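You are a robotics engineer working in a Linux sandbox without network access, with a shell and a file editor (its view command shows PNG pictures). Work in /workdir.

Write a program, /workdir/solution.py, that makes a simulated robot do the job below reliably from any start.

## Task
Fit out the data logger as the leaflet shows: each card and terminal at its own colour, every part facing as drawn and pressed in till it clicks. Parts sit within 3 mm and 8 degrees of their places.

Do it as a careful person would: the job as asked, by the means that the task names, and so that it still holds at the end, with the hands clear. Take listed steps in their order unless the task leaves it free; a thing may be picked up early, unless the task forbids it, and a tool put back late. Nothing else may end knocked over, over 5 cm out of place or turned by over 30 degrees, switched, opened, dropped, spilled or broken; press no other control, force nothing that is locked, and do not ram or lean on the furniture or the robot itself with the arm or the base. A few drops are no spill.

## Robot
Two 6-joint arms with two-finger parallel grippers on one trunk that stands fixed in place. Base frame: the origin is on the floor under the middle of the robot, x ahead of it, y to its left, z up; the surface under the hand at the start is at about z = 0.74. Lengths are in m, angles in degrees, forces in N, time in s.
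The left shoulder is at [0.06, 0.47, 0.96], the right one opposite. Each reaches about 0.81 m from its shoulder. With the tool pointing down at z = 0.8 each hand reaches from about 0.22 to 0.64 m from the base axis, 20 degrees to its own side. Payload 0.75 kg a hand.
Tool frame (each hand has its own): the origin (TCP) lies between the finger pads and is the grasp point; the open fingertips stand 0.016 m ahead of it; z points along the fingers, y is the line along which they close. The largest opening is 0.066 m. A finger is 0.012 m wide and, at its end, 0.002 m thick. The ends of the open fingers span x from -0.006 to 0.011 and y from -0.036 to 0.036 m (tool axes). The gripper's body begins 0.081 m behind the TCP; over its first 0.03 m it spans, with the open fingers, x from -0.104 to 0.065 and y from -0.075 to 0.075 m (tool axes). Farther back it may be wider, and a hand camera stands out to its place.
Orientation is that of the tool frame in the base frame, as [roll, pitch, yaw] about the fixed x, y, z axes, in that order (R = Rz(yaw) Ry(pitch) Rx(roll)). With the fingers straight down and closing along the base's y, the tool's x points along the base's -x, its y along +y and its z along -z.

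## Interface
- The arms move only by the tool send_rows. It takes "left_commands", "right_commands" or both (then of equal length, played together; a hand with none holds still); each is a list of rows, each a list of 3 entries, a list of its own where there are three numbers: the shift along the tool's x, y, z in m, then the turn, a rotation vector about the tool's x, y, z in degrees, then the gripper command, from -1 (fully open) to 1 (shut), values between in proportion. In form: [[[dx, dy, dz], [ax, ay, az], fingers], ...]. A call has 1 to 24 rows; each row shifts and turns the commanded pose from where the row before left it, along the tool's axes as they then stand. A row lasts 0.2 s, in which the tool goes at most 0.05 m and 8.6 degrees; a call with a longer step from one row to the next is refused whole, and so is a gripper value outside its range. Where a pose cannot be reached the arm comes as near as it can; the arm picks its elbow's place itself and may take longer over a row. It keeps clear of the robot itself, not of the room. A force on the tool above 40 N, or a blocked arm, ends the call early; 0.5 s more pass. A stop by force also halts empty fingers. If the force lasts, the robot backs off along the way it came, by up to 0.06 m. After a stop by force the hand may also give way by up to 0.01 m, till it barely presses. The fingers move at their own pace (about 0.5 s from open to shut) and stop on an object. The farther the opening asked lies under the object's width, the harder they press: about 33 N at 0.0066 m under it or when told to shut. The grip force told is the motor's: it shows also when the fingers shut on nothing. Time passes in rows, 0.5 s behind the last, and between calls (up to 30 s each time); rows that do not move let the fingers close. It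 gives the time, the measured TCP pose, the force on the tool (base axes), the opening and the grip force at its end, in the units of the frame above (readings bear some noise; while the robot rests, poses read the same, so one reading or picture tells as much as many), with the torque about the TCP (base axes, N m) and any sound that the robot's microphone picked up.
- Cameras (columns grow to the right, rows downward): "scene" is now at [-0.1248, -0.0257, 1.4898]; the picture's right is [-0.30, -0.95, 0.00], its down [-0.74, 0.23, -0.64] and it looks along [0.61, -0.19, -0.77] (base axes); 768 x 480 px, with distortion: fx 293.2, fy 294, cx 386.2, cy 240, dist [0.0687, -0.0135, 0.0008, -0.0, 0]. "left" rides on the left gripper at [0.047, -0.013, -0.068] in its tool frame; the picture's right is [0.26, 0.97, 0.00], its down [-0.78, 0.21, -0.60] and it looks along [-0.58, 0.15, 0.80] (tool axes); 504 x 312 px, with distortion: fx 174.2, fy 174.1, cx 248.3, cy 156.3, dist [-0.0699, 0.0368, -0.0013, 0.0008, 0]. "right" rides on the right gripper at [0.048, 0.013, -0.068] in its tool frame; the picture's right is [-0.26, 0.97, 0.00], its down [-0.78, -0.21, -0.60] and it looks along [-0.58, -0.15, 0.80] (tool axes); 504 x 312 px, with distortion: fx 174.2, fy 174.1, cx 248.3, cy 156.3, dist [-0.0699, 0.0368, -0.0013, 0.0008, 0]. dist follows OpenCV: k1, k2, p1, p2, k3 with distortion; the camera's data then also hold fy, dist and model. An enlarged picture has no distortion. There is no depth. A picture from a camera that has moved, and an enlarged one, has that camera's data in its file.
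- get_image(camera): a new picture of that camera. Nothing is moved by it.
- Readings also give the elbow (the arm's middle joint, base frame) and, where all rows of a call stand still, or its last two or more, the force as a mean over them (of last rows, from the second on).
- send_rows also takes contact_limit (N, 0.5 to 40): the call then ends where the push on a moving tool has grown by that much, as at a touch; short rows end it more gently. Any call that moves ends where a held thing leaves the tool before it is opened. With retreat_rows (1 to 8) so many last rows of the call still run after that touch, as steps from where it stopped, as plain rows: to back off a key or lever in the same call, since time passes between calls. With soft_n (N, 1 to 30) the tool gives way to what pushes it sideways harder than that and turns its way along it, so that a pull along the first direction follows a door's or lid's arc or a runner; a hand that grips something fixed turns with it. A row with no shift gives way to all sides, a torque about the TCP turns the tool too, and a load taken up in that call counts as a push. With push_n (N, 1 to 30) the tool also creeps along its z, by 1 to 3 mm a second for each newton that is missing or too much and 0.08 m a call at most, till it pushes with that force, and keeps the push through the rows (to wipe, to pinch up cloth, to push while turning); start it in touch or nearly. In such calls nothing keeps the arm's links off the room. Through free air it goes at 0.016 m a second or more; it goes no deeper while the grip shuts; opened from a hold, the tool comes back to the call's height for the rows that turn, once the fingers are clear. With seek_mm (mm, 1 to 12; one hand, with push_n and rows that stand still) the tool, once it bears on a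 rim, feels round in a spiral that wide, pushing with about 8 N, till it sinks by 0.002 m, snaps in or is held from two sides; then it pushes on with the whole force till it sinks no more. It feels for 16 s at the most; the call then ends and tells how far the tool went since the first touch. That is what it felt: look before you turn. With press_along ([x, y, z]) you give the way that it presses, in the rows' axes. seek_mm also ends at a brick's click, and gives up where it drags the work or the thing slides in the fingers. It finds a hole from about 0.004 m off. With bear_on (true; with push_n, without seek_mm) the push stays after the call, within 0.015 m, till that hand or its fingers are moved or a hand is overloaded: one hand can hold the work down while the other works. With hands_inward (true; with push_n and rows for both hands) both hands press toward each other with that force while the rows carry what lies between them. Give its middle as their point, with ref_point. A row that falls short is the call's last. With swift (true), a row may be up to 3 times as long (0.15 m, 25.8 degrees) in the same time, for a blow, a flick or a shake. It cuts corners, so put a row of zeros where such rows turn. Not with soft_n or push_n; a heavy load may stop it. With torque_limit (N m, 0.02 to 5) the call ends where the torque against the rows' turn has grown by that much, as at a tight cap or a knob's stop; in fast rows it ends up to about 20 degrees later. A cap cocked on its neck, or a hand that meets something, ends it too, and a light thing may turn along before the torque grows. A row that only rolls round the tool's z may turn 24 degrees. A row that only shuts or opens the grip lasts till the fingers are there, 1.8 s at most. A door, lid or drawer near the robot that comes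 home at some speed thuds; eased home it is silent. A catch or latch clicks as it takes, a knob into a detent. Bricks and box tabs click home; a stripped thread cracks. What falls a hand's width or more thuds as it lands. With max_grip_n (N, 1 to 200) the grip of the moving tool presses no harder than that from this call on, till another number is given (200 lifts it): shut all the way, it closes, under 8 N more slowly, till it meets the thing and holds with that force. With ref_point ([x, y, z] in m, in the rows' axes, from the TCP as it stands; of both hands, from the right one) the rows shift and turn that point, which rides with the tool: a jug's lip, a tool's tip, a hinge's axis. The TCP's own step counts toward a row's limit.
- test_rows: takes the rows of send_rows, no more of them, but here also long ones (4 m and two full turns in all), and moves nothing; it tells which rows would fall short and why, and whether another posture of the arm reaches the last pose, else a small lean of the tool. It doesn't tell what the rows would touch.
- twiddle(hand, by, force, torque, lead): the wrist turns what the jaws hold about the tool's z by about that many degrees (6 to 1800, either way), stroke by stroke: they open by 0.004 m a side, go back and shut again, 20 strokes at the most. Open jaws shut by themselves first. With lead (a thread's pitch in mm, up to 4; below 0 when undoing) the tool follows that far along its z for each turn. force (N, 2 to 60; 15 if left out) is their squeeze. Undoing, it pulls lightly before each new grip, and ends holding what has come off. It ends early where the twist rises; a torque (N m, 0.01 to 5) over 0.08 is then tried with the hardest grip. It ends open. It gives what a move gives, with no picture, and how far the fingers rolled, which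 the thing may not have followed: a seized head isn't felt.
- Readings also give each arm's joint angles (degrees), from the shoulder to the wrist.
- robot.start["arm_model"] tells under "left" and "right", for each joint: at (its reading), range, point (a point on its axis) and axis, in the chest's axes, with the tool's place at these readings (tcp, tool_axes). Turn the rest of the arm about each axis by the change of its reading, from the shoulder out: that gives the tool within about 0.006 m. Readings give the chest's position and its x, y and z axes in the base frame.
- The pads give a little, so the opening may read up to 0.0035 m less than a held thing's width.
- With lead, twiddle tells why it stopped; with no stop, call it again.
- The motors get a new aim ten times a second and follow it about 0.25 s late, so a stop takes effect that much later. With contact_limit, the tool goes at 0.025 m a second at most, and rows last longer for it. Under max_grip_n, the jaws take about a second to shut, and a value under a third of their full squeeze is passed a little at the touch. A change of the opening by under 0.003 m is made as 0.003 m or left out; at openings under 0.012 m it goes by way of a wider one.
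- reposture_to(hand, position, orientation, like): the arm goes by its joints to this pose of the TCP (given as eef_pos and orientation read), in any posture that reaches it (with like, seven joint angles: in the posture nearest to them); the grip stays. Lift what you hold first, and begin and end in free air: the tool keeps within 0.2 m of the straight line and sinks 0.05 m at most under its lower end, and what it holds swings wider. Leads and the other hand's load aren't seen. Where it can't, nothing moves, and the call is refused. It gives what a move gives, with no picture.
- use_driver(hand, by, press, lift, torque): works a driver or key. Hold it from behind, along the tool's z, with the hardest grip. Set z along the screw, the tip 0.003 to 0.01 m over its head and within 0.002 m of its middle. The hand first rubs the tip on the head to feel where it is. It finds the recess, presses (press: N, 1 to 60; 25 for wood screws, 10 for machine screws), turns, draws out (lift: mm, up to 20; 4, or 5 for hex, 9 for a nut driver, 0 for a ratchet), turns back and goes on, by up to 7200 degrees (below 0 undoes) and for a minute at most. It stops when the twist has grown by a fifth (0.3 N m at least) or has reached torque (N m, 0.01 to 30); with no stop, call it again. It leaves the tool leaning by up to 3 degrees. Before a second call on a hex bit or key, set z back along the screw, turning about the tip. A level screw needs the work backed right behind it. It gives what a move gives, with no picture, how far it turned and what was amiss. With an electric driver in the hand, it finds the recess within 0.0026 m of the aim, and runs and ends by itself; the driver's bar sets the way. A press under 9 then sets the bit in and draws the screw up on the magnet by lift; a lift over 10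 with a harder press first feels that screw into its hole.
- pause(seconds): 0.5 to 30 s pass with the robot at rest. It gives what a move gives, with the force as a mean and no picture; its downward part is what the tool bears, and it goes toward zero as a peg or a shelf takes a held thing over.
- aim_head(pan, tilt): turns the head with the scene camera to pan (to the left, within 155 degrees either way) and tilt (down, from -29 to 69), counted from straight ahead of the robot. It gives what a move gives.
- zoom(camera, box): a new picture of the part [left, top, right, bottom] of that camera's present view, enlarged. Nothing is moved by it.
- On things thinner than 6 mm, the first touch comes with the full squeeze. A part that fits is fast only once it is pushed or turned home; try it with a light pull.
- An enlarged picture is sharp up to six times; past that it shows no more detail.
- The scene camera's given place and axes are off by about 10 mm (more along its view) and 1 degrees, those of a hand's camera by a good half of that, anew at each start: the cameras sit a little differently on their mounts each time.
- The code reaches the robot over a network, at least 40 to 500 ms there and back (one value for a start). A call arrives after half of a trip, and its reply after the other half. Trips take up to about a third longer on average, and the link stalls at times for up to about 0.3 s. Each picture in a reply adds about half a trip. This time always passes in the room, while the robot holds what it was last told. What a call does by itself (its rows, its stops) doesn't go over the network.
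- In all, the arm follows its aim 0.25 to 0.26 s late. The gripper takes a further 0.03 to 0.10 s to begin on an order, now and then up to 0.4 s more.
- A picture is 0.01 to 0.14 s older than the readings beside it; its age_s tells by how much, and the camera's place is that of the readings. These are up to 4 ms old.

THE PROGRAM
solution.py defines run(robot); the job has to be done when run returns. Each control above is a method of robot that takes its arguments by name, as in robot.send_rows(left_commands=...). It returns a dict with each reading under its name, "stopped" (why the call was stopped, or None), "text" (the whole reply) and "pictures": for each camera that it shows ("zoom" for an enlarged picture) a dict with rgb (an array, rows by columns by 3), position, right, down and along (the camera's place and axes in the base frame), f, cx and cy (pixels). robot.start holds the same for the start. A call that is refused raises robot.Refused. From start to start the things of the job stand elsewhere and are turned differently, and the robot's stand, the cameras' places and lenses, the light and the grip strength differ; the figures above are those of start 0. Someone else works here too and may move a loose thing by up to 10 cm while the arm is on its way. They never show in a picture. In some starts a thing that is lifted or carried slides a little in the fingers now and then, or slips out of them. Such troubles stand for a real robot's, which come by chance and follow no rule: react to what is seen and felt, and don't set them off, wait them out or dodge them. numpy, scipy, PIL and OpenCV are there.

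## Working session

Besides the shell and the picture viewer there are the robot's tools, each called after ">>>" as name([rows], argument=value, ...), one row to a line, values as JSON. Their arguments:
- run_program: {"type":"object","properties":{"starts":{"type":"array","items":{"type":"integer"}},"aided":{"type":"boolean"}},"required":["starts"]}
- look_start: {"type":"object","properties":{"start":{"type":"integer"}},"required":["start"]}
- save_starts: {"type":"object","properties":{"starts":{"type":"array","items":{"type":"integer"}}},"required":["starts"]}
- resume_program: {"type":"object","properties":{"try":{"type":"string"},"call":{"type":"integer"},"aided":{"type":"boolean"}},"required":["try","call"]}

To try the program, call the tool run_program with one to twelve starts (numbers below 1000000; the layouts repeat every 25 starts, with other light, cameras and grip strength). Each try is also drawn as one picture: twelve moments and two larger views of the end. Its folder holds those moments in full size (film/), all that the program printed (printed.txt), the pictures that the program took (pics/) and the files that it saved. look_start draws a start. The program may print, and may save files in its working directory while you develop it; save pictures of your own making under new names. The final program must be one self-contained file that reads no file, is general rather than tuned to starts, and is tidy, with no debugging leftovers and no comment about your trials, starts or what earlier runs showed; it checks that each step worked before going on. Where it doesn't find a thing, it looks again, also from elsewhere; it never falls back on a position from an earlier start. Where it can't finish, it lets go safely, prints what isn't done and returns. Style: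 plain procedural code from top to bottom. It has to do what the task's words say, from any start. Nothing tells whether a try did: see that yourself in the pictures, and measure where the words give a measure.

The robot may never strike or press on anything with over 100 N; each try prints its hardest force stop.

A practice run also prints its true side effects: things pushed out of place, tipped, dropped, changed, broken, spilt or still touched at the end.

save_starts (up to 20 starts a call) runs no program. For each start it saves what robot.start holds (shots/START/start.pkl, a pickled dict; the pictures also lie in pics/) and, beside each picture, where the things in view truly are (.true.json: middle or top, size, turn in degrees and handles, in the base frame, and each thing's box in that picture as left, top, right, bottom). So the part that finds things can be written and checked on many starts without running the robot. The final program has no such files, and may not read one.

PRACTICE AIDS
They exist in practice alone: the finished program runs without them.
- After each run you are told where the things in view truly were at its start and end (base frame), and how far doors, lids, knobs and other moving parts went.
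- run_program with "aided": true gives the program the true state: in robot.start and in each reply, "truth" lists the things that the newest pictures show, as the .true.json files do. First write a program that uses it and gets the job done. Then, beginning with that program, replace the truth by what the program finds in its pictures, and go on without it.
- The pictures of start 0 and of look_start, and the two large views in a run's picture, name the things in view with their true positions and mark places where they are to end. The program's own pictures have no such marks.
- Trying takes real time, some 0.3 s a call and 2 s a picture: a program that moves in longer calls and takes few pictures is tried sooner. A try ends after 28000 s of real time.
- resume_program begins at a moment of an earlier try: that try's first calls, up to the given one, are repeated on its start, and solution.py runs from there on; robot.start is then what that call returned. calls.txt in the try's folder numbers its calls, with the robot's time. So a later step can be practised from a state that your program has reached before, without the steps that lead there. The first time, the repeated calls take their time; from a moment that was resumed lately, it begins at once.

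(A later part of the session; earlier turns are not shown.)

```bash
cd /workdir/src; cat e_seek.py f_plan.py
```

```text
# ---------------------------------------------------------------- finding loose parts

def likeness(view, part):
    """For each pixel of the view, how well it has the part's colour."""
    tint = np.array(TINTS[part['name']])
    off = norm(tint_of(view['rgb']) - GREYS[view['camera']] - tint, axis=2) / (0.08 + 0.14 * norm(tint))
    return np.exp(-0.5 * off ** 2).astype(np.float32)


def inner_pixels(part, T, view, outline):
    """Pixels on the part's coloured body that lie well off its edges."""
    corners = part['shapes'][0]['corners']
    uv = project(view, apply(T, RANDOM.uniform(corners.min(0) + 0.5, corners.max(0) - 0.5, (80, 3))))
    return uv[np.argsort(-norm(uv[:, None] - outline, axis=2).min(1))[:16]]


def explained(view, part):
    """Where a wide view shows the edges of known things, or something large that stands beside the jig."""
    chassis = WORLD['chassis']
    odd = (norm(tint_of(view['rgb']) - GREYS[view['camera']] - TINTS['table'], axis=2) > 0.2).astype(np.uint8)
    jig = project(view, apply(chassis, FIXTURE[0]['corners'])).clip(-9999, 9999)
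    cv2.fillConvexPoly(odd, cv2.convexHull(jig.astype(np.int32)), 0)
    mask = cv2.dilate(cv2.morphologyEx(cv2.medianBlur(odd, 9), cv2.MORPH_OPEN, np.ones((45, 45))), np.ones((5, 5)))
    shapes = moved(standing_shapes(part), chassis) + loose_shapes(part)
    columns, rows = edge_points(shapes, np.eye(4), dict(view, cover=[]), 2)[1].round().astype(int).T
    mask[rows, columns] = 1
    return cv2.dilate(mask, np.ones((5, 5)))


def value_at(view, image, points):
    """What the image, which matches the view, holds at each of the points; 0 outside it."""
    uv = project(view, points)
    seen = inside(view, uv, 10)
    columns, rows = (uv * seen[:, None]).astype(int).T
    return image[rows, columns] * seen


def tinted(view, part, points):
    """Which of the points the view shows near something of the part's colour."""
    return value_at(view, cv2.dilate(cv2.blur(likeness(view, part), (5, 5)), np.ones((21, 21))), points) > 0.4


def scan(part, view, lies):
    """Poses in which a wide view might show the part lying about in one of these ways, each with its merit."""
    flow = flow_of(tone_of(cv2.medianBlur(view['rgb'], 5)), 0.8 * view['grain'])
    like = likeness(view, part) * (1 - norm(flow, axis=2))
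    if norm(TINTS[part['name']]) < 0.2:
        flow *= 1 - explained(view, part)[..., None]
    flow = cv2.GaussianBlur(flow, (0, 0), 1.0)
    x, y = np.mgrid[-350:215:2, -400:400:2].reshape(2, -1)
    places = apply(WORLD['chassis'], np.c_[x, y, np.where((np.abs(x) < 68) & (np.abs(y) < 100), BOARD, -JIG / 2)])
    busy = value_at(view, cv2.blur(norm(flow, axis=2), (31, 31)), places + [0, 0, 8])
    places = places[tinted(view, part, places + [0, 0, 8]) & (busy > 0.08)]
    cells = places // [100 if view['camera'] == 'scene' else 40]
    gap = max(3, np.ptp(part['corners'], axis=0).max() / 18)
    found = []
    for cell in np.unique(cells, axis=0):
        here = places[(cells == cell).all(1)]
        moves = (project(view, here) - project(view, here.mean(0)))[:, None]
        for T in shift(*here.mean(0)) @ lies:
            _, uv, normal = edge_points(part['rough'], T, dict(view, cover=[]), gap)
            if len(uv) > 10:
                merit = (sample(flow, moves + uv) * doubled(normal)).sum(2).mean(1)
                merit *= sample(like, moves + inner_pixels(part, T, view, uv)).mean(1)
                found.append((merit.max(), shift(*here[merit.argmax()] - here.mean(0)) @ T))
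    return found


def middle_of(part, T=None):
    return apply(part['T'] if T is None else T, part['middle'])


def turned(part, T, turn):
    """The pose T turned about the part's middle, along the part's own axes."""
    return T @ shift(*part['middle']) @ turn @ shift(*-part['middle'])


def apart(A, B):
    """The angle between two poses."""
    return norm(turn_of(A @ inv(B)), axis=-1)


def rested(part, T, eye):
    """The pose T moved along the line of sight to where the part rests on what is under it."""
    ground = cv2.erode(np.minimum(height_maps(part, grow=(1,))[0], TABLE + JIG + BOARD), np.ones((3, 3)))
    points = apply(T, np.r_[part['corners'], (part['corners'] + part['middle']) / 2])
    steps = np.arange(25, -25, -0.5)[:, None] * unit(middle_of(part, T) - eye)
    gaps = np.sort(above(ground, points + steps[:, None]), axis=1)[:, :3].mean(1)
    return shift(*steps[np.argmax(gaps > 0)]) @ T if gaps.max() > 0 else T


def weigh_twins(part, T, view):
    """Adds what the view says of the part's look-alike poses at T to its votes, and gives the likeliest of them."""
    if len(part['twins']) == 1:
        return T
    poses = T @ part['twins']
    part['votes'] += [(P, evidence(part['holes'], P, view)) for P in poses]
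    tally = np.array([sum(value for voted, value in part['votes'] if apart(voted, P) < 35) for P in poses])
    first, second = np.argsort(-tally, kind='stable')[:2]
    part.update(margin=tally[first] - tally[second], rival=poses[second])
    print('    twins', tally.round(1))  #D
    return poses[first]


def confirm(part, T, view):
    """How sure it is, by its edges and its colour, that a close view shows the part near T; and its pose there."""
    turn, middle = min(7, 250 / np.ptp(part['corners'], axis=0).max()), middle_of(part, T)
    level = locate(part['rough'], T, [view], doubt([3, 3, 3, 0.7, 0.7, turn]), middle, 1500)['T']
    tilted = locate(part['rough'], level, [view], doubt([2, 2, 2, 8, 8, turn]), middle, 2500)['T']
    score, T = max((agreement(part['rough'], level, view), level),
                   (agreement(part['rough'], tilted, view) - 0.04, tilted), key=first_of)
    if score <= 0:
        return 0.0, T
    if len(part['twins']) > 1 and score > 0.3:
        twin = max(T @ part['twins'], key=lambda P: evidence(part['holes'], P, view))
        twin = locate(part['shapes'], twin, [view], doubt([1, 1, 1, 3, 3, 3]), middle, 500)['T']
        score, T = max((score, T), (agreement(part['shapes'], twin, view), twin), key=first_of)
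    outline = edge_points(part['rough'], T, dict(view, cover=[]), 3)[1]
    like = sample(likeness(view, part), inner_pixels(part, T, view, outline)[None]).mean()
    return score * min(0.3 + 2 * like, 1), T


def seat_of(part, T):
    """The home or card place in which the part at T stands, fully or part way, if any."""
    places = WORLD['chassis'] @ np.array(part['homes'] + list(CARD_PLACES) * (part['name'] in SLOTS))
    offsets = (T - places)[:, :3, 3]
    near = (norm(offsets[:, :2], axis=1) < 7) & (offsets[:, 2] > -6) & (offsets[:, 2] < part['depth'] + 5)
    near &= apart(places, T) < 14
    return places[near.argmax()] if near.any() else None


def candidates(part, views, lies):
    """The few different poses that the wide views suggest most."""
    found = sorted((pair for view in views for pair in scan(part, view, lies)), key=first_of, reverse=True)
    chosen = []
    for merit, T in found[:400]:
        close = [U for U in chosen if norm(middle_of(part, T) - middle_of(part, U)) < 20]
        if len(chosen) < 14 and merit > 0.4 * found[0][0] and len(close) < 6 \
                and all(apart(T @ part['twins'], U).min() > 25 for U in close):
            chosen.append(T)
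    return chosen


def best_of(robot, camera, part, guesses):
    """Looks closely at each guess. Gives the best score, with its pose and its view."""
    views, results = [], [(0.0, None, None)]
    for T in guesses:
        middle = middle_of(part, T)
        view = next((view for point, view in views if norm(point - middle) < (60 if camera == 'scene' else 20)), None)
        if view is None:
            if max(results, key=first_of)[0] > 0.62:
                continue
            view = part_view(robot, camera, part, T)
            views.append((middle, view))
        results.append((*confirm(part, T, view), view))
    if len(results) > 1: print('  scores', part['name'], np.round([r[0] for r in results[1:]], 2))  #D
    return max(results, key=first_of)


def wide_views(robot):
    return [scene_view(robot, apply(WORLD['chassis'], (-65, y, 0)), 900 / LENSES['scene']['f']) for y in (-190, 170)]


def find(robot, part, views=None):
    """Finds the part: where it was last known, else in a card's place, else lying flat, else lying anyhow.

    It looks with the camera of the wide views, if such are given. Tells whether it found the part."""
    camera, size = views[0]['camera'] if views else 'scene', np.ptp(part['corners'], axis=0).max()
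    best = best_of(robot, camera, part, [] if part['T'] is None else [part['T']])
    for stage, enough in enumerate((0.52, 0.52, 0.56 * (norm(TINTS[part['name']]) > 0.2))):
        if best[0] >= enough or best[0] > 0.45 and seat_of(part, best[1]) is not None:
            break
        views = views or wide_views(robot)
        if stage == 0:
            places = WORLD['chassis'] @ CARD_PLACES[:8 * (part['name'] in SLOTS)]
            guesses = [T for view in views for T in places[tinted(view, part, apply(places, (-20, 0, 68)))]]
        elif stage == 1:
            period = 180 if len(part['twins']) > 1 or len(part['homes']) > 1 else 360
            turns = spin(2, np.arange(0, period, min(12, 400 / size)))
            guesses = candidates(part, views, np.concatenate([turns @ rest for rest in part['rests']]))
        else:
            lies = [spin(2, RANDOM.uniform(0, 360)) @ resting(part['shapes'], part['middle'], up)
                    for up in RANDOM.normal(size=(1000, 3))]
            guesses = candidates(part, views, np.array(lies))
        score, T, view = best_of(robot, camera, part, guesses)
        if score > 0.3 and stage > 0:
            score, T = max((score, T), confirm(part, turned(part, T, spin(2, 180)), view), key=first_of)
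        if score > best[0] + 0.03:
            best, part['votes'] = (score, T, view), []
    score, T, view = best
    if score < 0.4:
        part.update(T=None, lodged=False, votes=[])
        return False
    T = weigh_twins(part, T, view)
    part['lodged'] = seat_of(part, T) is not None
    part['T'] = T if part['lodged'] else rested(part, T, view['T'][:3, 3])
    print('  found', part['name'], round(score, 2), middle_of(part).round(1), turn_of(part['T']).round(), part['lodged'], round(part['margin'], 1))  #D
    return True


def see_loose(robot, hand, part):
    """Where the hand's camera shows the part, by that arm's reckoning; None if it isn't about where it was."""
    middle = middle_of(part)
    take_bearings(robot, hand, middle, part)
    view = part_view(robot, hand, part, part['T'])
    turn = min(4, 200 / np.ptp(part['corners'], axis=0).max())
    spread = doubt([2, 2, 2, 3, 3, turn]) + np.pad(tool_doubt(hand)[1][:3, :3], (0, 3))
    results = [locate(part['shapes'], part['T'], [view], spread, middle, 6000)]
    if len(part['twins']) > 1 and not part['lodged'] and (part['margin'] < 6 or results[0]['merit'] < 0.65):
        rolls = turned(part, part['T'], np.array([np.eye(4), spin(0, 90), spin(1, 90), spin(2, 90)]))
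        results += [locate(part['rough'], T, [view], spread, middle, 6000) for T in rolls]
    found = results[np.argmax([r['merit'] - 0.04 * (k > 1) for k, r in enumerate(results)])]
    print('  seen', found['x'].round(1), np.round([r['merit'] for r in results], 2), round(agreement(part['rough'], found['T'], view), 2))  #D
    if found['merit'] < 0.42 or agreement(part['rough'], found['T'], view) < 0.25:
        return None
    T = weigh_twins(part, found['T'], view)
    if len(part['twins']) > 1:
        T = locate(part['shapes'], T, [view], doubt([2, 2, 2, 2, 2, 2]), middle_of(part, T), 1500)['T']
    part['T'] = shift(*middle - middle_of(part, T)) @ T
    return T


# ---------------------------------------------------------------- planning

CELL = 2.0
CORNER = np.array([0.0, -900.0])
SLICES = np.array([16, 12, 8, 4, 0, -5, -10, -16, -23, -30, -37, -45, -52])
FINGER = np.array([(np.interp(z, [-52, -43, -35, 16], x), np.interp(z, [-52, -35, 16], y), z) for z in SLICES
                   for x in ([-28, -25, -20, -2.3], [2.6] * 4, [32, 28, 20, 7.5]) for y in ([6, 5, 0], [25, 24, 1.8])])
SKEWS = list(product((0, -15, 15, -28, 28, -42, 42), (0, -10, 10, -20, 20, -32, 32), (0, -6, 6)))
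BODY = np.array([(x, y, z) for x in (-24, 0, 24) for y in range(-75, 76, 15) for z in (-81, -111)]
                + [(x, y, z) for x in (-55, -80, -104) for y in (-24, 0, 24) for z in (-100, -135)]
                + [(x, y, z) for x, z in ((42, -74), (54, -66), (65, -84), (45, -110)) for y in (-20, 0, 20)], float)


def height_maps(but=None, grow=(3, 9, 35)):
    """How high things stand round each place: for the fingers, for the gripper's body and for the arm."""
    chassis = WORLD['chassis']
    clutter = [box(-110, 100, -900, -385, 0, 140), box(-110, 400, 480, 900, 0, 150), box(195, 400, -900, 900, 0, 280)]
    shapes = moved(standing_shapes(but) + clutter, chassis) + loose_shapes(but) + [box(0, 205, -900, 900, 0, 858)]
    heights = np.full((900, 480), TABLE, np.float32)
    for s in sorted(shapes, key=lambda s: s['corners'][:, 2].max()):
        outline = cv2.convexHull(((s['corners'][:, :2] - CORNER) / CELL * 16).astype(np.int32))
        cv2.fillConvexPoly(heights, outline, float(s['corners'][:, 2].max()), shift=4)
    return [cv2.dilate(heights, cv2.getStructuringElement(cv2.MORPH_ELLIPSE, (n, n))) for n in grow]


def above(heights, P):
    cells = ((P[..., :2] - CORNER) / CELL + 0.5).astype(int)
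    return P[..., 2] - heights[cells[..., 1].clip(0, 899), cells[..., 0].clip(0, 479)]


def room(maps, hand, q, opening):
    """How far the fingers, and how far the rest of the arm, are above what lies under them, for many postures."""
    tools = tool_at(hand, q)
    P = apply(tools, np.r_[FINGER, FINGER * [1, -1, 1]])
    P += np.repeat([0.5, -0.5], len(FINGER))[:, None] * (tools[:, :3, 1] * np.reshape(opening, (-1, 1)))[:, None]
    links = np.concatenate([apply(frames(hand, q)[3], [(0, 0, 0), (0, 0, -70), (0, 0, -140)]),
                            apply(tools, [(0, 0, -150)])], 1)
    body = np.minimum(above(maps[1], apply(tools, BODY)).min(1), above(maps[2], links).min(1) - 35)
    return above(maps[0], P).min(1), body


def strain(maps, hand, tools, openings, ride=0.0):
    """How awkward each tool pose is for the arm, coming straight down to it; inf where it won't do.

    The open fingers may be held up by ride, if they can sink the rest of the way as they close."""
    cost = np.full(len(tools), np.inf)
    index = np.flatnonzero(tools[:, 2, 2] < -0.3)
    q, high = joints_for(hand, tools[index]), joints_for(hand, shift(z=25) @ tools[index])
    good = (np.minimum(q, high) > LOW + [6, 6, 18, 8, 13, 8]) & (np.maximum(q, high) < HIGH - [8, 3, 8, 8, 8, 8])
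    good = (good & (np.abs(q - high) < 60)).all(1)
    index, q = index[good], q[good]
    if len(index):
        openings = np.broadcast_to(openings, len(tools))[index]
        fingers, body = room(maps, hand, q, openings)
        fingers = np.minimum(fingers + ride, room(maps, hand, q, np.maximum(openings - 10 - 2.5 * ride, 0))[0])
        lean = np.degrees(np.arccos(-tools[index, 2, 2].clip(-1, 1)))
        excess = np.array([lean / 50, (lean - 52) / 7, (q[:, 1] - 60) / 6, (62 - q[:, 2]) / 20, (46 - q[:, 2]) / 6,
                           (30 - q[:, 4]) / 20, (15 - body) / 12, (4 - fingers) / 5])
        cost[index] = np.where((fingers > 0.4) & (body > 3), (excess.clip(0) ** 2).sum(0), np.inf)
    return cost


def skewed(tools, skew):
    """The tool poses turned about their fingertips, round the plumb line and out of level, and shifted aside."""
    turns = Rotation.from_rotvec([0, 0, skew[0]] + skew[1] * np.cross(tools[..., :3, 1], [0, 0, 1]), degrees=True)
    tips = apply(tools, TIP)
    return pose(turns.as_matrix(), tips - turns.apply(tips) + [0, 0, abs(skew[1]) / 12]) @ tools @ shift(y=skew[2])


def spare_for(skew):
    """By how much the fingers open wider than the part."""
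    return 12 + np.abs(skew) @ [1 / 2, 1 / 6, 2]


def blocked(part, maps, T, skew):
    """For each grip, whether the part would run into something as the closing fingers turn and shift it."""
    ground, corners = cv2.erode(maps[0], np.ones((5, 5))), part['rough'][0]['corners']
    swung = skewed(T @ part['grips'], np.multiply(skew, [1, 0, 1])) @ inv(part['grips'])
    return above(ground, apply(swung, corners)).min(1) < min(above(ground, apply(T, corners)).min(), 0) - 3


def grip_costs(part, maps, T, spare, skew=SKEWS[0]):
    """For each hand and each grip, the cost of holding the part at T with the fingers opening by spare.

    The hand's camera sees too little of the part if it looks straight down or nearly level."""
    level = np.flatnonzero(np.abs(part['grips'][:, :3, 1] @ T[2, :3]) < 0.4)
    costs = np.full((2, len(part['grips'])), np.inf)
    for k, hand in enumerate(SIDE):
        if len(level):
            tools = skewed(T @ part['grips'][level], skew)
            sight = np.degrees(np.arccos(tools[:, 2, :3] @ unit(ARMS[hand]['mount'][:3, 3] - TIP)))
            costs[k, level] = strain(maps, hand, tools, np.minimum(part['widths'][level] + spare, 66), abs(skew[2]))
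            costs[k, level] += np.maximum((22 - sight) / 10, (sight - 60) / 14).clip(0) ** 2
    unsure = np.abs(skew) @ [1 / 6, 1 / 6, 1 / 4] + (part['widths'] * skew[1] / 290) ** 4
    if skew[0] or skew[2]:
        unsure += 12 * blocked(part, maps, T, skew)
    return (costs + part['costs'] / 2 + unsure).ravel()


def occupant(place, part):
    """The part, be it this one or another, that stands where this one would be at the place; or None."""
    return next((other for other in PARTS if other['T'] is not None
                 and norm(middle_of(other) - middle_of(part, place)) < 21), None)


def resting_places(part, maps):
    """Poses in which the part may be set down on the way, and what each adds to the cost."""
    places, is_card = [], part['name'] in SLOTS
    if is_card:
        places = [(T, 0) for T in WORLD['chassis'] @ CARD_PLACES if occupant(T, part) is None]
    for x, y in ((320, 0), (330, 60), (330, -60), (340, -150), (340, -250), (340, 150)):
        for rest in part['rests'][:1 if part['name'] == 'card retainer' else 3]:
            for T in shift(x, y, TABLE) @ spin(2, np.arange(0, 360, 30)) @ rest:
                P = apply(T, part['corners'])
                if (P[:, 2] - above(maps[2], P) < TABLE + 1).all():
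                    places.append((T, 8 * is_card))
    return places


def plan(part, shunned, early=False):
    """The first move of the best way home for the part: hand, grip, its skew and where to. Early, it stops on the way.

    A skewed grip reaches farther, since the closing fingers turn the part, but it is too unsure to go home with."""
    maps = height_maps(part)
    places = list(WORLD['chassis'] @ np.array(part['homes']))
    homes = len(places)
    skews = SKEWS[:1] if part['lodged'] else SKEWS
    start = np.array([grip_costs(part, maps, part['T'], spare_for(skew), skew) for skew in skews])
    for hand, grip in shunned:
        alike = np.abs(part['grips'] - part['grips'][grip])[:, :3, :3].max((1, 2)) < 0.3
        start[:, list(SIDE).index(hand) * len(alike) + np.flatnonzero(alike)] += 2
    onward = 1.5 * np.array([grip_costs(part, maps, T, 6) for T in places])
    if (occupant(places[0], part) or part) is not part:
        return None
    if early or (start[0] + onward).min() > 7:
        stops = resting_places(part, maps)
        places += [T for T, _ in stops]
        costs = np.array([grip_costs(part, maps, T, 12) + extra / 2 for T, extra in stops]).reshape(-1, start.shape[1])
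        left = np.full(len(costs), np.inf)
        for _ in range(3):
            left = 5 + (costs + np.r_[onward, costs + left[:, None]].min(0)).min(1)
        onward = np.r_[onward, costs + left[:, None]]
    total = onward + np.r_[[start[0] + (np.inf if early else 0)] * homes, np.tile(start.min(0), (len(places) - homes, 1))]
    place, choice = np.unravel_index(total.argmin(), total.shape)
    skew = skews[start[:, choice].argmin() if place >= homes else 0]
    print('  plan', part['name'], total.min().round(1), start[:, choice].min().round(1), skew, 'home' if place < homes else places[place][:3, 3].round())  #D
    if np.isinf(total.min()):
        return None
    side, grip = divmod(choice, len(part['grips']))
    print('   ', list(SIDE)[side], 'tips', apply(part['grips'][grip], TIP).round(), 'closing', part['grips'][grip][:3, 1].round(), 'along', (part['T'] @ part['grips'][grip])[:3, 2].round(2), (places[place] @ part['grips'][grip])[:3, 2].round(2), 'x up', (part['T'] @ part['grips'][grip])[2, 0].round(2))  #D
    return list(SIDE)[side], grip, skew, places[place]


def shortfall(maps, hand, route):
    """By how much the arm and what it holds come too near to things at worst, on a route of joint angles.

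    Passing close beside a tall thing counts for a little."""
    arm = ARMS[hand]
    q = np.concatenate([route[:1]] + [between(hand, a, b, 8) for a, b in zip(route, route[1:])])
    tools, points = tool_at(hand, q), TIP[None]
    if arm['held']:
        points = apply(arm['hold'], np.linspace(arm['held']['middle'], arm['held']['corners'][::3], 4).reshape(-1, 3))
    near, far = (above(heights, apply(tools, points)).min(1) for heights in maps[1:])
    clear = np.array([np.min([*room(maps, hand, q, arm['width'])] + [near] * bool(arm['held']), 0), far])
    way = np.r_[0, np.cumsum(norm(np.diff(tools[:, :3, 3], axis=0), axis=1))]
    wanted = np.minimum([[35], [10]], np.minimum(clear[:, :1] + way / 3, clear[:, -1:] + (way[-1] - way) / 3) - 4)
    return (wanted - clear).max(1).clip(0) @ [1, 0.1]


def route_to(hand, goal, least):
    """Joint angles that lead to the goal by way of two lifted postures; None if there is no room for any."""
    start, maps, routes = ARMS[hand]['q'], height_maps(ARMS[hand]['held']), []
    lifts = [(lift, bend * lift) for lift in (0, 5, 11, 20, 32) if lift >= least for bend in (0, 0.7)[:1 + (lift > 5)]]
    for pair in sorted(product(lifts, lifts), key=lambda pair: np.sum(np.multiply(pair, [1, 0.2]))):
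        route = np.array([start, start, goal, goal])
        share = np.clip((route[1:3, 1] + 32) / (np.array(pair)[:, 0] + 1e-6), 0, 1)
        route[1:3, 1:3] += share[:, None] * pair * [-1, 1]
        routes.append((shortfall(maps, hand, route), route))
        if routes[-1][0] < 1:
            break
    short, route = min(routes, key=first_of)
    print('  travel', hand, goal.round(), 'lift', (route[1:3, 1:3] - route[[0, 3], 1:3]).round().ravel(), 'short', round(short, 1))  #D
    if short < 25:
        return [q for a, b in zip(route, route[1:])
                for q in np.linspace(a, b, int(np.ceil((np.abs(b - a) / [45, 45, 45, 90, 90, 120]).max())) + 1)[1:]]


def travel(robot, hand, T):
    """Takes the tool to T over whatever stands in the way, by a higher route if one fails. Tells if it is there."""
    goal = joints_for(hand, T)
    if ((goal > LOW) & (goal < HIGH + 4)).all():
        for least in (0, 11, 20):
            anchor(robot, hand)
            route = route_to(hand, goal, least)
            if route is None:
                break
            if all(jump(robot, hand, q) for q in route):
                return True
    return False


def park(robot, hand):
    """Takes the arm out of the other's way and out of the scene camera's view."""
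    for _ in range(3):
        if travel(robot, hand, shift(310, 480 * SIDE[hand], 1030) @ leaning(0, 0)):
            return
        glide(robot, hand, 50)


def vantage(robot, point, facings, distance=1.0):
    """Takes a hand's camera to where it sees the point, from along one of the facings if it can. Gives the hand."""
    tools = np.concatenate([leaning(np.arange(0, 360, 15), lean, flip) for lean in (0, 20, 40) for flip in (0, 180)])
    tools = shift(*point) @ tools @ shift(46 * distance, 0, -70 * distance)
    maps, options = height_maps(), []
    for hand, arm in ARMS.items():
        sight = unit((tools @ arm['mount'])[:, :3, 3] - point)
        costs = strain(maps, hand, shift(z=-20) @ tools, 66) + np.abs(joints_for(hand, tools)[:, 5]) / 150
        costs += 20 * np.maximum(0.6 - (sight @ np.transpose(facings)).max(1), 0)
        options.append((costs.min(), hand, tools[costs.argmin()]))
    cost, hand, T = min(options, key=lambda option: option[0])
    set_fingers(robot, hand, 66)
    return hand if np.isfinite(cost) and travel(robot, hand, T) else None
```

```bash
cd /workdir/src; cat g_job.py dbg.py
```

```text
# ---------------------------------------------------------------- the job

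def wake(robot):
    """Clears the view, gauges the cameras and the arms, and finds everything. Tells whether that worked."""
    note_reply(robot.start)
    LENSES.update(robot.start['pictures'])
    for hand, arm in ARMS.items():
        arm['mount'] = inv(arm['read']) @ camera_pose(robot.start['pictures'][hand])
    for hand in SIDE:
        find_mount(robot, hand)
    if not find_chassis(robot):
        return False
    views = wide_views(robot)
    for part in sorted(PARTS, key=lambda part: -norm(TINTS[part['name']])):
        find(robot, part, views)
    for hand, s in SIDE.items():
        for y in (100, 160, 40):
            travel(robot, hand, shift(500, y * s, 940) @ leaning(-20 * s, 45, 180))
            if take_bearings(robot, hand, apply(WORLD['chassis'], (0, 50 * s, 20))):
                break
        else:
            return False
        park(robot, hand)
    return True


def search(robot, part, closely):
    """Looks for the part with the scene camera; if that fails or is not trusted, also from the hands."""
    track_chassis(robot)
    if find(robot, part) and not closely:
        return True
    seen = part['T']
    spots = [(60, -100, 0), (60, 100, 0), (-60, 0, 0), (-60, -260, 0), (-60, 260, 0), (-220, -120, 0), (-220, 120, 0)]
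    for point in ([] if seen is None else [middle_of(part)]) + list(apply(WORLD['chassis'], spots)):
        hand = vantage(robot, point, [(0, 0, 1)], 3.0)
        if hand is not None:
            take_bearings(robot, hand, point, part)
            found = find(robot, part, [hand_view(robot, hand, point, 1.7)])
            park(robot, hand)
            if found:
                return True
    part['T'] = seen
    return seen is not None


def inspect(robot, part):
    """Looks at the part from other sides till it is plain which way it faces. Tells whether it is still there."""
    for _ in range(4):
        if part['margin'] > 6:
            break
        best, rival = part['T'], part['rival']
        same_top = best[:3, 2] @ rival[:3, 2] > 0.7
        hand = vantage(robot, middle_of(part), [-T[:3, 0] if same_top else T[:3, 2] for T in (best, rival)])
        if hand is None:
            break
        seen = see_loose(robot, hand, part)
        park(robot, hand)
        if seen is None:
            return False
    return True


def holding(hand):
    arm = ARMS[hand]
    return arm['held'] is not None and arm['width'] > arm['held_width'] - 3


def pick(robot, hand, part, grip, skew):
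    """Takes the part and lifts it clear. Tells whether that worked."""
    arm, G, width = ARMS[hand], part['grips'][grip], part['widths'][grip]
    planned, opening = part['T'], width + spare_for(skew) + 1
    set_fingers(robot, hand, opening)
    if not travel(robot, hand, shift(z=40) @ skewed(planned @ G, skew)):
        return False
    T = see_loose(robot, hand, part)
    if T is None or apart(T, planned) > 12:
        return False
    tool = skewed(T @ G, skew)
    sink(robot, hand, shift(z=16) @ tool, [TIP], 9)
    left = sink(robot, hand, tool, [TIP], 4)
    for gap in np.arange(opening - 8, width + 2 + abs(skew[0]) / 4, -7) if any(skew) else []:
        set_fingers(robot, hand, gap)
        left = sink(robot, hand, shift(z=-3) @ tool, [TIP], 2) - 3
    print('  at grip', (apply(tool_now(hand), TIP) - apply(tool, TIP)).round(1), turn_of(tool_now(hand) @ inv(tool)).round(1))  #D
    if left > 4 or not -4 < set_fingers(robot, hand, 0) - width < 2 + norm(skew[:2]) / 5:
        print('  width', arm['width'])  #D
        set_fingers(robot, hand, opening)
        glide(robot, hand, 40)
        return False
    print('  gripped', round(arm['width'], 1), 'of', width)  #D
    miss = inv(tool_now(hand)) @ tool
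    hold = shift(*apply(miss, TIP) * [1, 0, 1]) @ spin(1, turn_of(miss)[1]) @ shift(*-TIP) @ inv(G)
    arm.update(held=part, held_width=min(arm['width'], width), hold=hold)
    if part['lodged'] and not slide(robot, hand, part['depth'] + 3, 12, PADS, 0.7):
        return False
    glide(robot, hand, 15 if part['lodged'] else 30)
    part.update(T=None, lodged=False)
    if holding(hand):
        see_held(robot, hand)
    return holding(hand)


def aim_for(hand, place, height=0.0):
    """The tool's pose that puts the held part that high over the place; and the part's foot, in the tool's frame."""
    hold, corners = ARMS[hand]['hold'], ARMS[hand]['held']['corners']
    heights = apply(place, corners)[:, 2]
    return shift(z=height) @ place @ inv(hold), apply(hold, corners[heights < heights.min() + 6])


def check_hold(robot, hand, place):
    """Looks at the held part and its place. Gives how far aside of it the part's foot is, and its corners' heights."""
    take_bearings(robot, hand, place[:3, 3], ARMS[hand]['held'])
    see_held(robot, hand)
    T, foot = aim_for(hand, place)
    print('  misfit', np.round(gap_to(hand, T, foot), 1), turn_of(tool_now(hand) @ ARMS[hand]['hold'] @ inv(place)).round(1))  #D
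    return gap_to(hand, T, foot)[0], (apply(tool_now(hand), foot) - apply(T, foot))[:, 2]


def set_down(robot, hand, place):
    """Stands the held part on the table. Tells whether it bears on it."""
    check_hold(robot, hand, place)
    sink(robot, hand, *aim_for(hand, place, 12), 8)
    left = sink(robot, hand, *aim_for(hand, place, -14), 2.5)
    print('  down', np.round(gap_to(hand, *aim_for(hand, place)), 1), ARMS[hand]['force'])  #D
    relax(robot, hand)
    return left < 26


def slant_to(part, T, point):
    """How far aside a push from the point must go for each mm down, to aim at the part's catch and set it upright."""
    way = apply(T, part['catch']) - point
    tilt = T[:2, 2] * np.sign(T[2, 2])
    return np.clip(way[:2] / -way[2] - 6 * tilt, -0.6, 0.6) * (part['name'] in SLOTS)


def withdraw(robot, hand, place, rim):
    """Draws the held part up out of the place, whose rim is that high. Tells whether it came free."""
    relax(robot, hand)
    way = rim + 3 - gap_to(hand, *aim_for(hand, place))[1]
    if way > 1 and not slide(robot, hand, way, 12, PADS, 0.7):
        return False
    glide(robot, hand, 10)
    return True


def insert(robot, hand, place, home):
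    """Leads the held part into the place, and presses it in if that is its home. Tells whether it stands in it.

    After landing on the rim it aims a little aside, first along the camera's sight, where that judges worst. A card
    is aimed a little to its handle's side, since a push on its far corner would swing it in the fingers."""
    arm, part = ARMS[hand], ARMS[hand]['held']
    rim, inner = (part['depth'], 0.6 * part['depth']) if home else (19, 3)
    clicks, presses = WORLD['clicks'], 0
    sight = unit(tool_now(hand)[:3, :3] @ (TIP - arm['mount'][:3, 3]) * [1, 1, 0])
    asides = np.r_[[np.zeros(3)], apply(spin(2, [0, 180, 90, 270]), 1.2 * sight)]
    if part['name'] in SLOTS:
        asides = asides / 2 - 0.7 * place[:3, 0]
    for _ in range(16):
        if not holding(hand) or WORLD['clicks'] > clicks:
            break
        off, heights = check_hold(robot, hand, place)
        clear = 0 if bearing(hand) else heights.min() - rim
        if clear > 0 and joints_for(hand, aim_for(hand, place, rim)[0])[2] < 29:
            break
        if clear > 13 or clear > 5 and off > 4:
            sink(robot, hand, *aim_for(hand, place, rim + 9), 7)
        elif clear > 2:
            sink(robot, hand, *aim_for(hand, shift(*asides[0]) @ place, rim + 2), 2.5)
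            feel(robot, hand, *aim_for(hand, shift(*asides[0]) @ place, inner))
        elif off > 3.5 + rim / 12 or heights.max() > inner + rim / 4:
            asides = np.roll(asides, -1, 0)
            if not withdraw(robot, hand, place, rim):
                return True
        else:
            high = sink(robot, hand, *aim_for(hand, place @ spin(1, 0.5 * (part['name'] in SLOTS))), 2.5)
            print('  sunk to', np.round(gap_to(hand, *aim_for(hand, place)), 1), arm['force'])  #D
            pads = apply(tool_now(hand), PADS)
            if not home or WORLD['clicks'] > clicks:
                relax(robot, hand)
                return True
            slide(robot, hand, -high - 8, 22 + 4 * presses, PADS, 0.4, slant_to(part, place, pads))
            presses += 1 if norm((apply(place, part['catch']) - pads)[:2]) < 38 else 3
            if WORLD['clicks'] > clicks or presses > 2 or not slide(robot, hand, 9, 12, PADS, 0.7):
                return True
    if WORLD['clicks'] == clicks and holding(hand):
        withdraw(robot, hand, place, rim)
    return WORLD['clicks'] > clicks


def put(robot, hand, place):
    """Takes the held part to the place, to stay there. Tells whether it rests there."""
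    part = ARMS[hand]['held']
    seat = seat_of(part, place)
    if not holding(hand) or not travel(robot, hand, aim_for(hand, place, 28 + part['depth'] * (seat is not None))[0]):
        return False
    if seat is None:
        return set_down(robot, hand, place)
    return insert(robot, hand, seat, is_home(part, seat))


def let_go(robot, hand):
    """Opens the fingers a little and takes them up and off the part."""
    arm, part = ARMS[hand], ARMS[hand]['held']
    part.update(T=None, votes=[])
    if holding(hand):
        T = tool_now(hand) @ arm['hold']
        part.update(T=T, lodged=seat_of(part, T) is not None, votes=[(T, min(part['margin'], 8))])
    arm['held'] = None
    set_fingers(robot, hand, arm['width'] + 10)
    glide(robot, hand, 35)


def move(robot, part, shunned, early=False):
    """Takes the part one move nearer to its home. Tells whether there is a way."""
    step = plan(part, shunned, early)
    if step is None:
        return False
    hand, grip, skew, place = step
    origin = part['T']
    if not pick(robot, hand, part, grip, skew):
        shunned.append((hand, grip))
    elif not put(robot, hand, place) and holding(hand):
        shunned.append((hand, grip))
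        if not put(robot, hand, origin):
            sink(robot, hand, shift(z=-190) @ tool_now(hand), [TIP], 4)
            relax(robot, hand)
    if ARMS[hand]['held']:
        let_go(robot, hand)
    park(robot, hand)
    return True


def press_home(robot, part):
    """Presses on a part that stands in its home with the tips of the shut fingers."""
    clicks, home = WORLD['clicks'], WORLD['chassis'] @ part['homes'][0]
    tools = np.concatenate([leaning(np.arange(0, 360, 15), lean, flip) for lean in range(0, 61, 10) for flip in (0, 180)])
    tips = np.where(tools[:, 2, :1] < 0, [7.5, 0, 16], [-2.3, 0, 16])
    for point in apply(home, part['presses']):
        tools[:, :3, 3] = point - np.einsum('nij,nj->ni', tools[:, :3, :3], tips)
        costs = np.array([strain(height_maps(), hand, shift(z=12) @ tools, 0) for hand in SIDE])
        side, k = np.unravel_index(costs.argmin(), costs.shape)
        hand = list(SIDE)[side]
        set_fingers(robot, hand, 0)
        if np.isfinite(costs.min()) and travel(robot, hand, shift(z=part['depth'] + 20) @ tools[k]):
            take_bearings(robot, hand, point, part)
            sink(robot, hand, shift(z=10) @ tools[k], [tips[k]], 6)
            high = sink(robot, hand, shift(z=-3) @ tools[k], [tips[k]], 2.5)
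            print('  touched', hand, (apply(tool_now(hand), tips[k]) - point).round(1), tools[k][:3, 2].round(2))  #D
            if WORLD['clicks'] == clicks:
                slide(robot, hand, -high - 4, 30, tips[k], 0.25, slant_to(part, part['T'], point))
            glide(robot, hand, 30)
        park(robot, hand)
        if WORLD['clicks'] > clicks:
            return


def is_home(part, seat):
    return seat is not None and norm(WORLD['chassis'] @ np.array(part['homes']) - seat, axis=(1, 2)).min() < 1


def at_home(part):
    """Whether the part stands in its home, fully or part way."""
    seat = None if part['T'] is None else seat_of(part, part['T'])
    return is_home(part, seat) and (part['name'] != 'card retainer' or apart(seat, part['T']) < 2)


def fit_part(robot, part):
    """Takes the part home, by as many moves as that needs, and notes whether it has clicked in."""
    clicks, shunned, presses, misses = WORLD['clicks'], [], 0, 0
    for _ in range(10):
        checkpoint()  #D
        if not search(robot, part, misses > 1):
            return
        before = middle_of(part)
        if at_home(part) and presses < 2:
            presses += 1
            press_home(robot, part)
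        elif inspect(robot, part):
            presses = 0
            if not move(robot, part, shunned):
                if misses > 1:
                    return
                misses += 1
        if part['T'] is not None and is_home(part, seat_of(part, part['T'])) and WORLD['clicks'] > clicks:
            part.update(T=seat_of(part, part['T']), done=True)
            return
        misses = misses + 1 if part['T'] is not None and norm(middle_of(part) - before) < 3 and not presses else 0


def behind_chassis(part):
    """Whether the part lies where the fitted cards would bar the way to it."""
    x, y, _ = (0, 0, 0) if part['T'] is None else apply(inv(WORLD['chassis']), middle_of(part))
    return x > 68 and abs(y) < 140 and not part['lodged']


def run(robot):
    ready = wake(robot)
    for part in PARTS * 3:
        if ready and behind_chassis(part) and search(robot, part, False) and behind_chassis(part):
            move(robot, part, [], early=True)
    for step in (PARTS[:4], PARTS[4:5], PARTS[5:6], PARTS[6:]):
        for part in step * 2:
            if ready and not part['done']:
                print('==', part['name'])  #D
                fit_part(robot, part)
        ready = all(part['done'] for part in step)
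    for hand in SIDE:
        set_fingers(robot, hand, 66)
    left = [part['name'] for part in PARTS if not part['done']]
    print('Not done: ' + ', '.join(left) if left else 'All parts have clicked into their places.')


# ---- dev hooks
import pickle, time, sys, base64
np.set_printoptions(precision=2, suppress=True, linewidth=200)
LOG = []
EXTRA = []
JOINTS = []
VERBOSE = True
VIEWS = {}
CALLS = [0]
MARKS = {}
RESUME = None
_locate = locate
_make_view = make_view
def make_view(camera, picture, T, cover=()):
    v = _make_view(camera, picture, T, cover); v['id'] = len(VIEWS); VIEWS[v['id']] = {k: picture[k] for k in ('rgb', 'f', 'cx', 'cy')}
    VIEWS[v['id']].update(rgb=cv2.imencode('.jpg', v['rgb'], [cv2.IMWRITE_JPEG_QUALITY, 93, cv2.IMWRITE_JPEG_SAMPLING_FACTOR, cv2.IMWRITE_JPEG_SAMPLING_FACTOR_444])[1], camera=camera, T=T, call=CALLS[0], width=ARMS.get(camera, {}).get('width'), mount=ARMS.get(camera, {}).get('mount'))
    return v
def locate(shapes, T, views, spread, pivot, *a, **k):
    r = _locate(shapes, T, views, spread, pivot, *a, **k)
    f = sys._getframe(1)
    while f.f_code.co_name.startswith('<'): f = f.f_back
    LOG.append(dict(by=f.f_code.co_name, T=T, spread=spread, pivot=pivot, r=r, args=a, part=(f.f_locals.get('part') or {}).get('name'),
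                    views=[dict(id=v['id'], T=v['T'], uv0=edge_points(shapes, T, v, 4)[1].astype(np.float32), uv=edge_points(shapes, r['T'], v, 3)[1].astype(np.float32)) for v in views]))
    if f.f_code.co_name != 'confirm' or LOG[-2]['by'] != 'confirm': print(' [%d]' % (len(LOG) - 1), end='')
    return r
CAP = 3500
class Capped(Exception): pass
class Counted:
    def __init__(s, robot): s.robot, s.start, s.Refused = robot, robot.start, robot.Refused
    def __getattr__(s, name):
        def call(**k):
            CALLS[0] += 1
            if CALLS[0] > CAP: raise Capped()
            return getattr(s.robot, name)(**k)
        return call
def trace(tag, hand, T, points):
    arm = ARMS[hand]
    print('    ' + tag, np.round(gap_to(hand, T, points), 1), (apply(tool_now(hand), points) - apply(T, points)).mean(0).round(1), turn_of(tool_now(hand) @ inv(T)).round(1), arm['force'], (solve_joints(hand, arm['aim']) - arm['q']).round(1))
def checkpoint():
    lenses = {c: dict({k: v for k, v in l.items() if k != 'rgb'}, shape=l['rgb'].shape) for c, l in LENSES.items()}
    MARKS[CALLS[0]] = pickle.dumps((ARMS, WORLD, GREYS, lenses, [{k: p[k] for k in ('T', 'lodged', 'done', 'votes', 'margin', 'rival') if k in p} for p in PARTS]))
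    print('-- call', CALLS[0], 'cpu', round(time.process_time()))
if 'wake' in globals():
    _wake = wake
    def wake(robot):
        if RESUME is None:
            return _wake(robot)
        CALLS[0] = RESUME[0]
        arms, world, greys, lenses, parts = pickle.loads(base64.b64decode(RESUME[1]))
        ARMS.update(arms); WORLD.update(world); GREYS.update(greys)
        LENSES.update({c: dict(l, rgb=np.zeros(l['shape'], np.uint8)) for c, l in lenses.items()})
        for p, q in zip(PARTS, parts): p.update(q)
        return True
_run = run
def run(robot):
    t = time.process_time()
    try:
        _run(Counted(robot))
    except Capped:
        print('CAPPED')
    except Exception:
        import traceback; print('CRASH', traceback.format_exc())
    finally:
        pickle.dump(dict(JOINTS=JOINTS, LOG=LOG, VIEWS=VIEWS, MARKS=MARKS, EXTRA=globals().get('EXTRA'), WORLD=WORLD, GREYS=GREYS), open('log.pkl', 'wb'))
        print(' ' * 2500 + '.')
        print('cpu', round(time.process_time() - t), 'pictures', len(VIEWS), 'calls', CALLS[0], 'not done', [p['name'] for p in PARTS if not p['done']])
```

>>> resume_program(try="031_start20", call=438)

```text
start 20: the program ran to its end; ended at 562 s after 16 calls; force stops 0; side effects: none; picture: runs/032_start20/film.png
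truly, at the start (base frame, m): power card middle [0.543, 0.187, 0.785], turned -90.0 degrees; processor card middle [0.543, 0.267, 0.785], turned -90.0 degrees; input card middle [0.543, 0.147, 0.785], turned -90.0 degrees; memory card middle [0.543, 0.227, 0.785], turned -90.0 degrees; card retainer middle [0.657, -0.15, 0.752], turned 100.0 degrees; radio module middle [0.544, -0.279, 0.76], turned -42.0 degrees; two way terminal middle [0.307, -0.077, 0.746], turned -13.0 degrees; three way terminal middle [0.364, -0.116, 0.746], turned 131.0 degrees; four way terminal middle [0.416, -0.245, 0.754], turned 23.0 degrees; logger chassis middle [0.543, 0.005, 0.793], turned -90.0 degrees; logger assembly jig middle [0.535, 0.005, 0.755], turned -90.0 degrees
truly, at the end (base frame, m): power card middle [0.564, 0.066, 0.808], turned -90.0 degrees; processor card middle [0.564, 0.038, 0.807], turned -90.0 degrees; input card middle [0.564, 0.01, 0.807], turned -90.0 degrees; memory card middle [0.564, -0.018, 0.807], turned -89.0 degrees; card retainer middle [0.661, -0.15, 0.751], turned 98.0 degrees; radio module middle [0.544, -0.28, 0.76], turned -42.0 degrees; two way terminal middle [0.307, -0.077, 0.746], turned -13.0 degrees; three way terminal middle [0.364, -0.116, 0.746], turned 131.0 degrees; four way terminal middle [0.416, -0.245, 0.754], turned 23.0 degrees; logger chassis middle [0.544, 0.004, 0.793], turned -90.0 degrees; logger assembly jig middle [0.535, 0.005, 0.755], turned -90.0 degrees; data logger leaflet middle [0.802, 0.015, 0.873], turned -91.0 degrees; red work t-shirt middle [0.527, -0.462, 0.784], its own corners (two of the hem, then the upper outer ends) [[0.433, -0.47, 0.743], [0.537, -0.444, 0.742], [0.446, -0.587, 0.752], [0.459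, -0.403, 0.741]], the middle of its top edge [0.636, -0.494, 0.744], 12% lying open
                                                                                                                                                                                                                                                                                                                                                                                                                                                                                                                                                                                                                                                                                                                                                                                                                                                                                                                                                                                                                                                                                                                                                                                                                                                                                                                                                                                                                                                                                                                                                                                                                                                                                                                                                                                                                                                                                                                                                                                                                                                                                                                                                                                                                                                                                                                                                                                                           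                                                .
cpu 33 pictures 12 calls 454 not done ['card retainer', 'radio module', 'two way terminal', 'three way terminal', 'four way terminal']
```

```bash
cd /workdir; ls runs/032_start20 runs/032_start20/*/ | head -50; cut -c1-220 runs/032_start20/printed.txt | head -80
```

```text
runs/032_start20:
calls.txt
film
film.png
log.pkl
pics
printed.txt
solution.py

runs/032_start20/film/:
00_0s.png
01_49s.png
02_80s.png
03_103s.png
04_129s.png
05_160s.png
06_200s.png
07_247s.png
08_307s.png
09_379s.png
10_468s.png
11_562s.png

runs/032_start20/pics/:
483_zoom.json
483_zoom.png
484_zoom.json
484_zoom.png
485_zoom.json
485_zoom.png
486_zoom.json
486_zoom.png
488_zoom.json
488_zoom.png
489_zoom.json
489_zoom.png
490_zoom.json
490_zoom.png
491_zoom.json
491_zoom.png
492_zoom.json
492_zoom.png
493_zoom.json
493_zoom.png
497_zoom.json
497_zoom.png
498_zoom.json
498_zoom.png
 [0] [1]  scores card retainer [0.29 0.37 0.15 0.13 0.11 0.39 0.04 0.18 0.21 0.05 0.04 0.25 0.24 0.15]
  found card retainer 0.43 [ 663.2 -166.4  752.5] [ 113.    6. -136.] False inf
tips 1.3245439429370878 [[ 0.74 -0.26  0.62 -8.23]
 [-0.2  -0.97 -0.17  2.21]
 [ 0.64  0.   -0.77 13.74]
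 [ 0.    0.    0.    1.  ]]
  travel right [  33.   54.   58.  -41.   45. -110.] lift [0. 0. 0. 0.] short 0.0
 [31]  seen [-1.8 -0.7 11.5 -5.3 -1.3  1.2] [0.32] 0.36
CRASH Traceback (most recent call last):
  File "solution.py", line 1823, in run
    _run(Counted(robot))
    ~~~~^^^^^^^^^^^^^^^^
  File "solution.py", line 1748, in run
    T = shift(*(seen - part['T'])[:3, 3]) @ T
                ~~~~~^~~~~~~~~~~
TypeError: unsupported operand type(s) for -: 'NoneType' and 'float'

                                                                                                                                                                                                                            
cpu 33 pictures 12 calls 454 not done ['card retainer', 'radio module', 'two way terminal', 'three way terminal', 'four way terminal']
```

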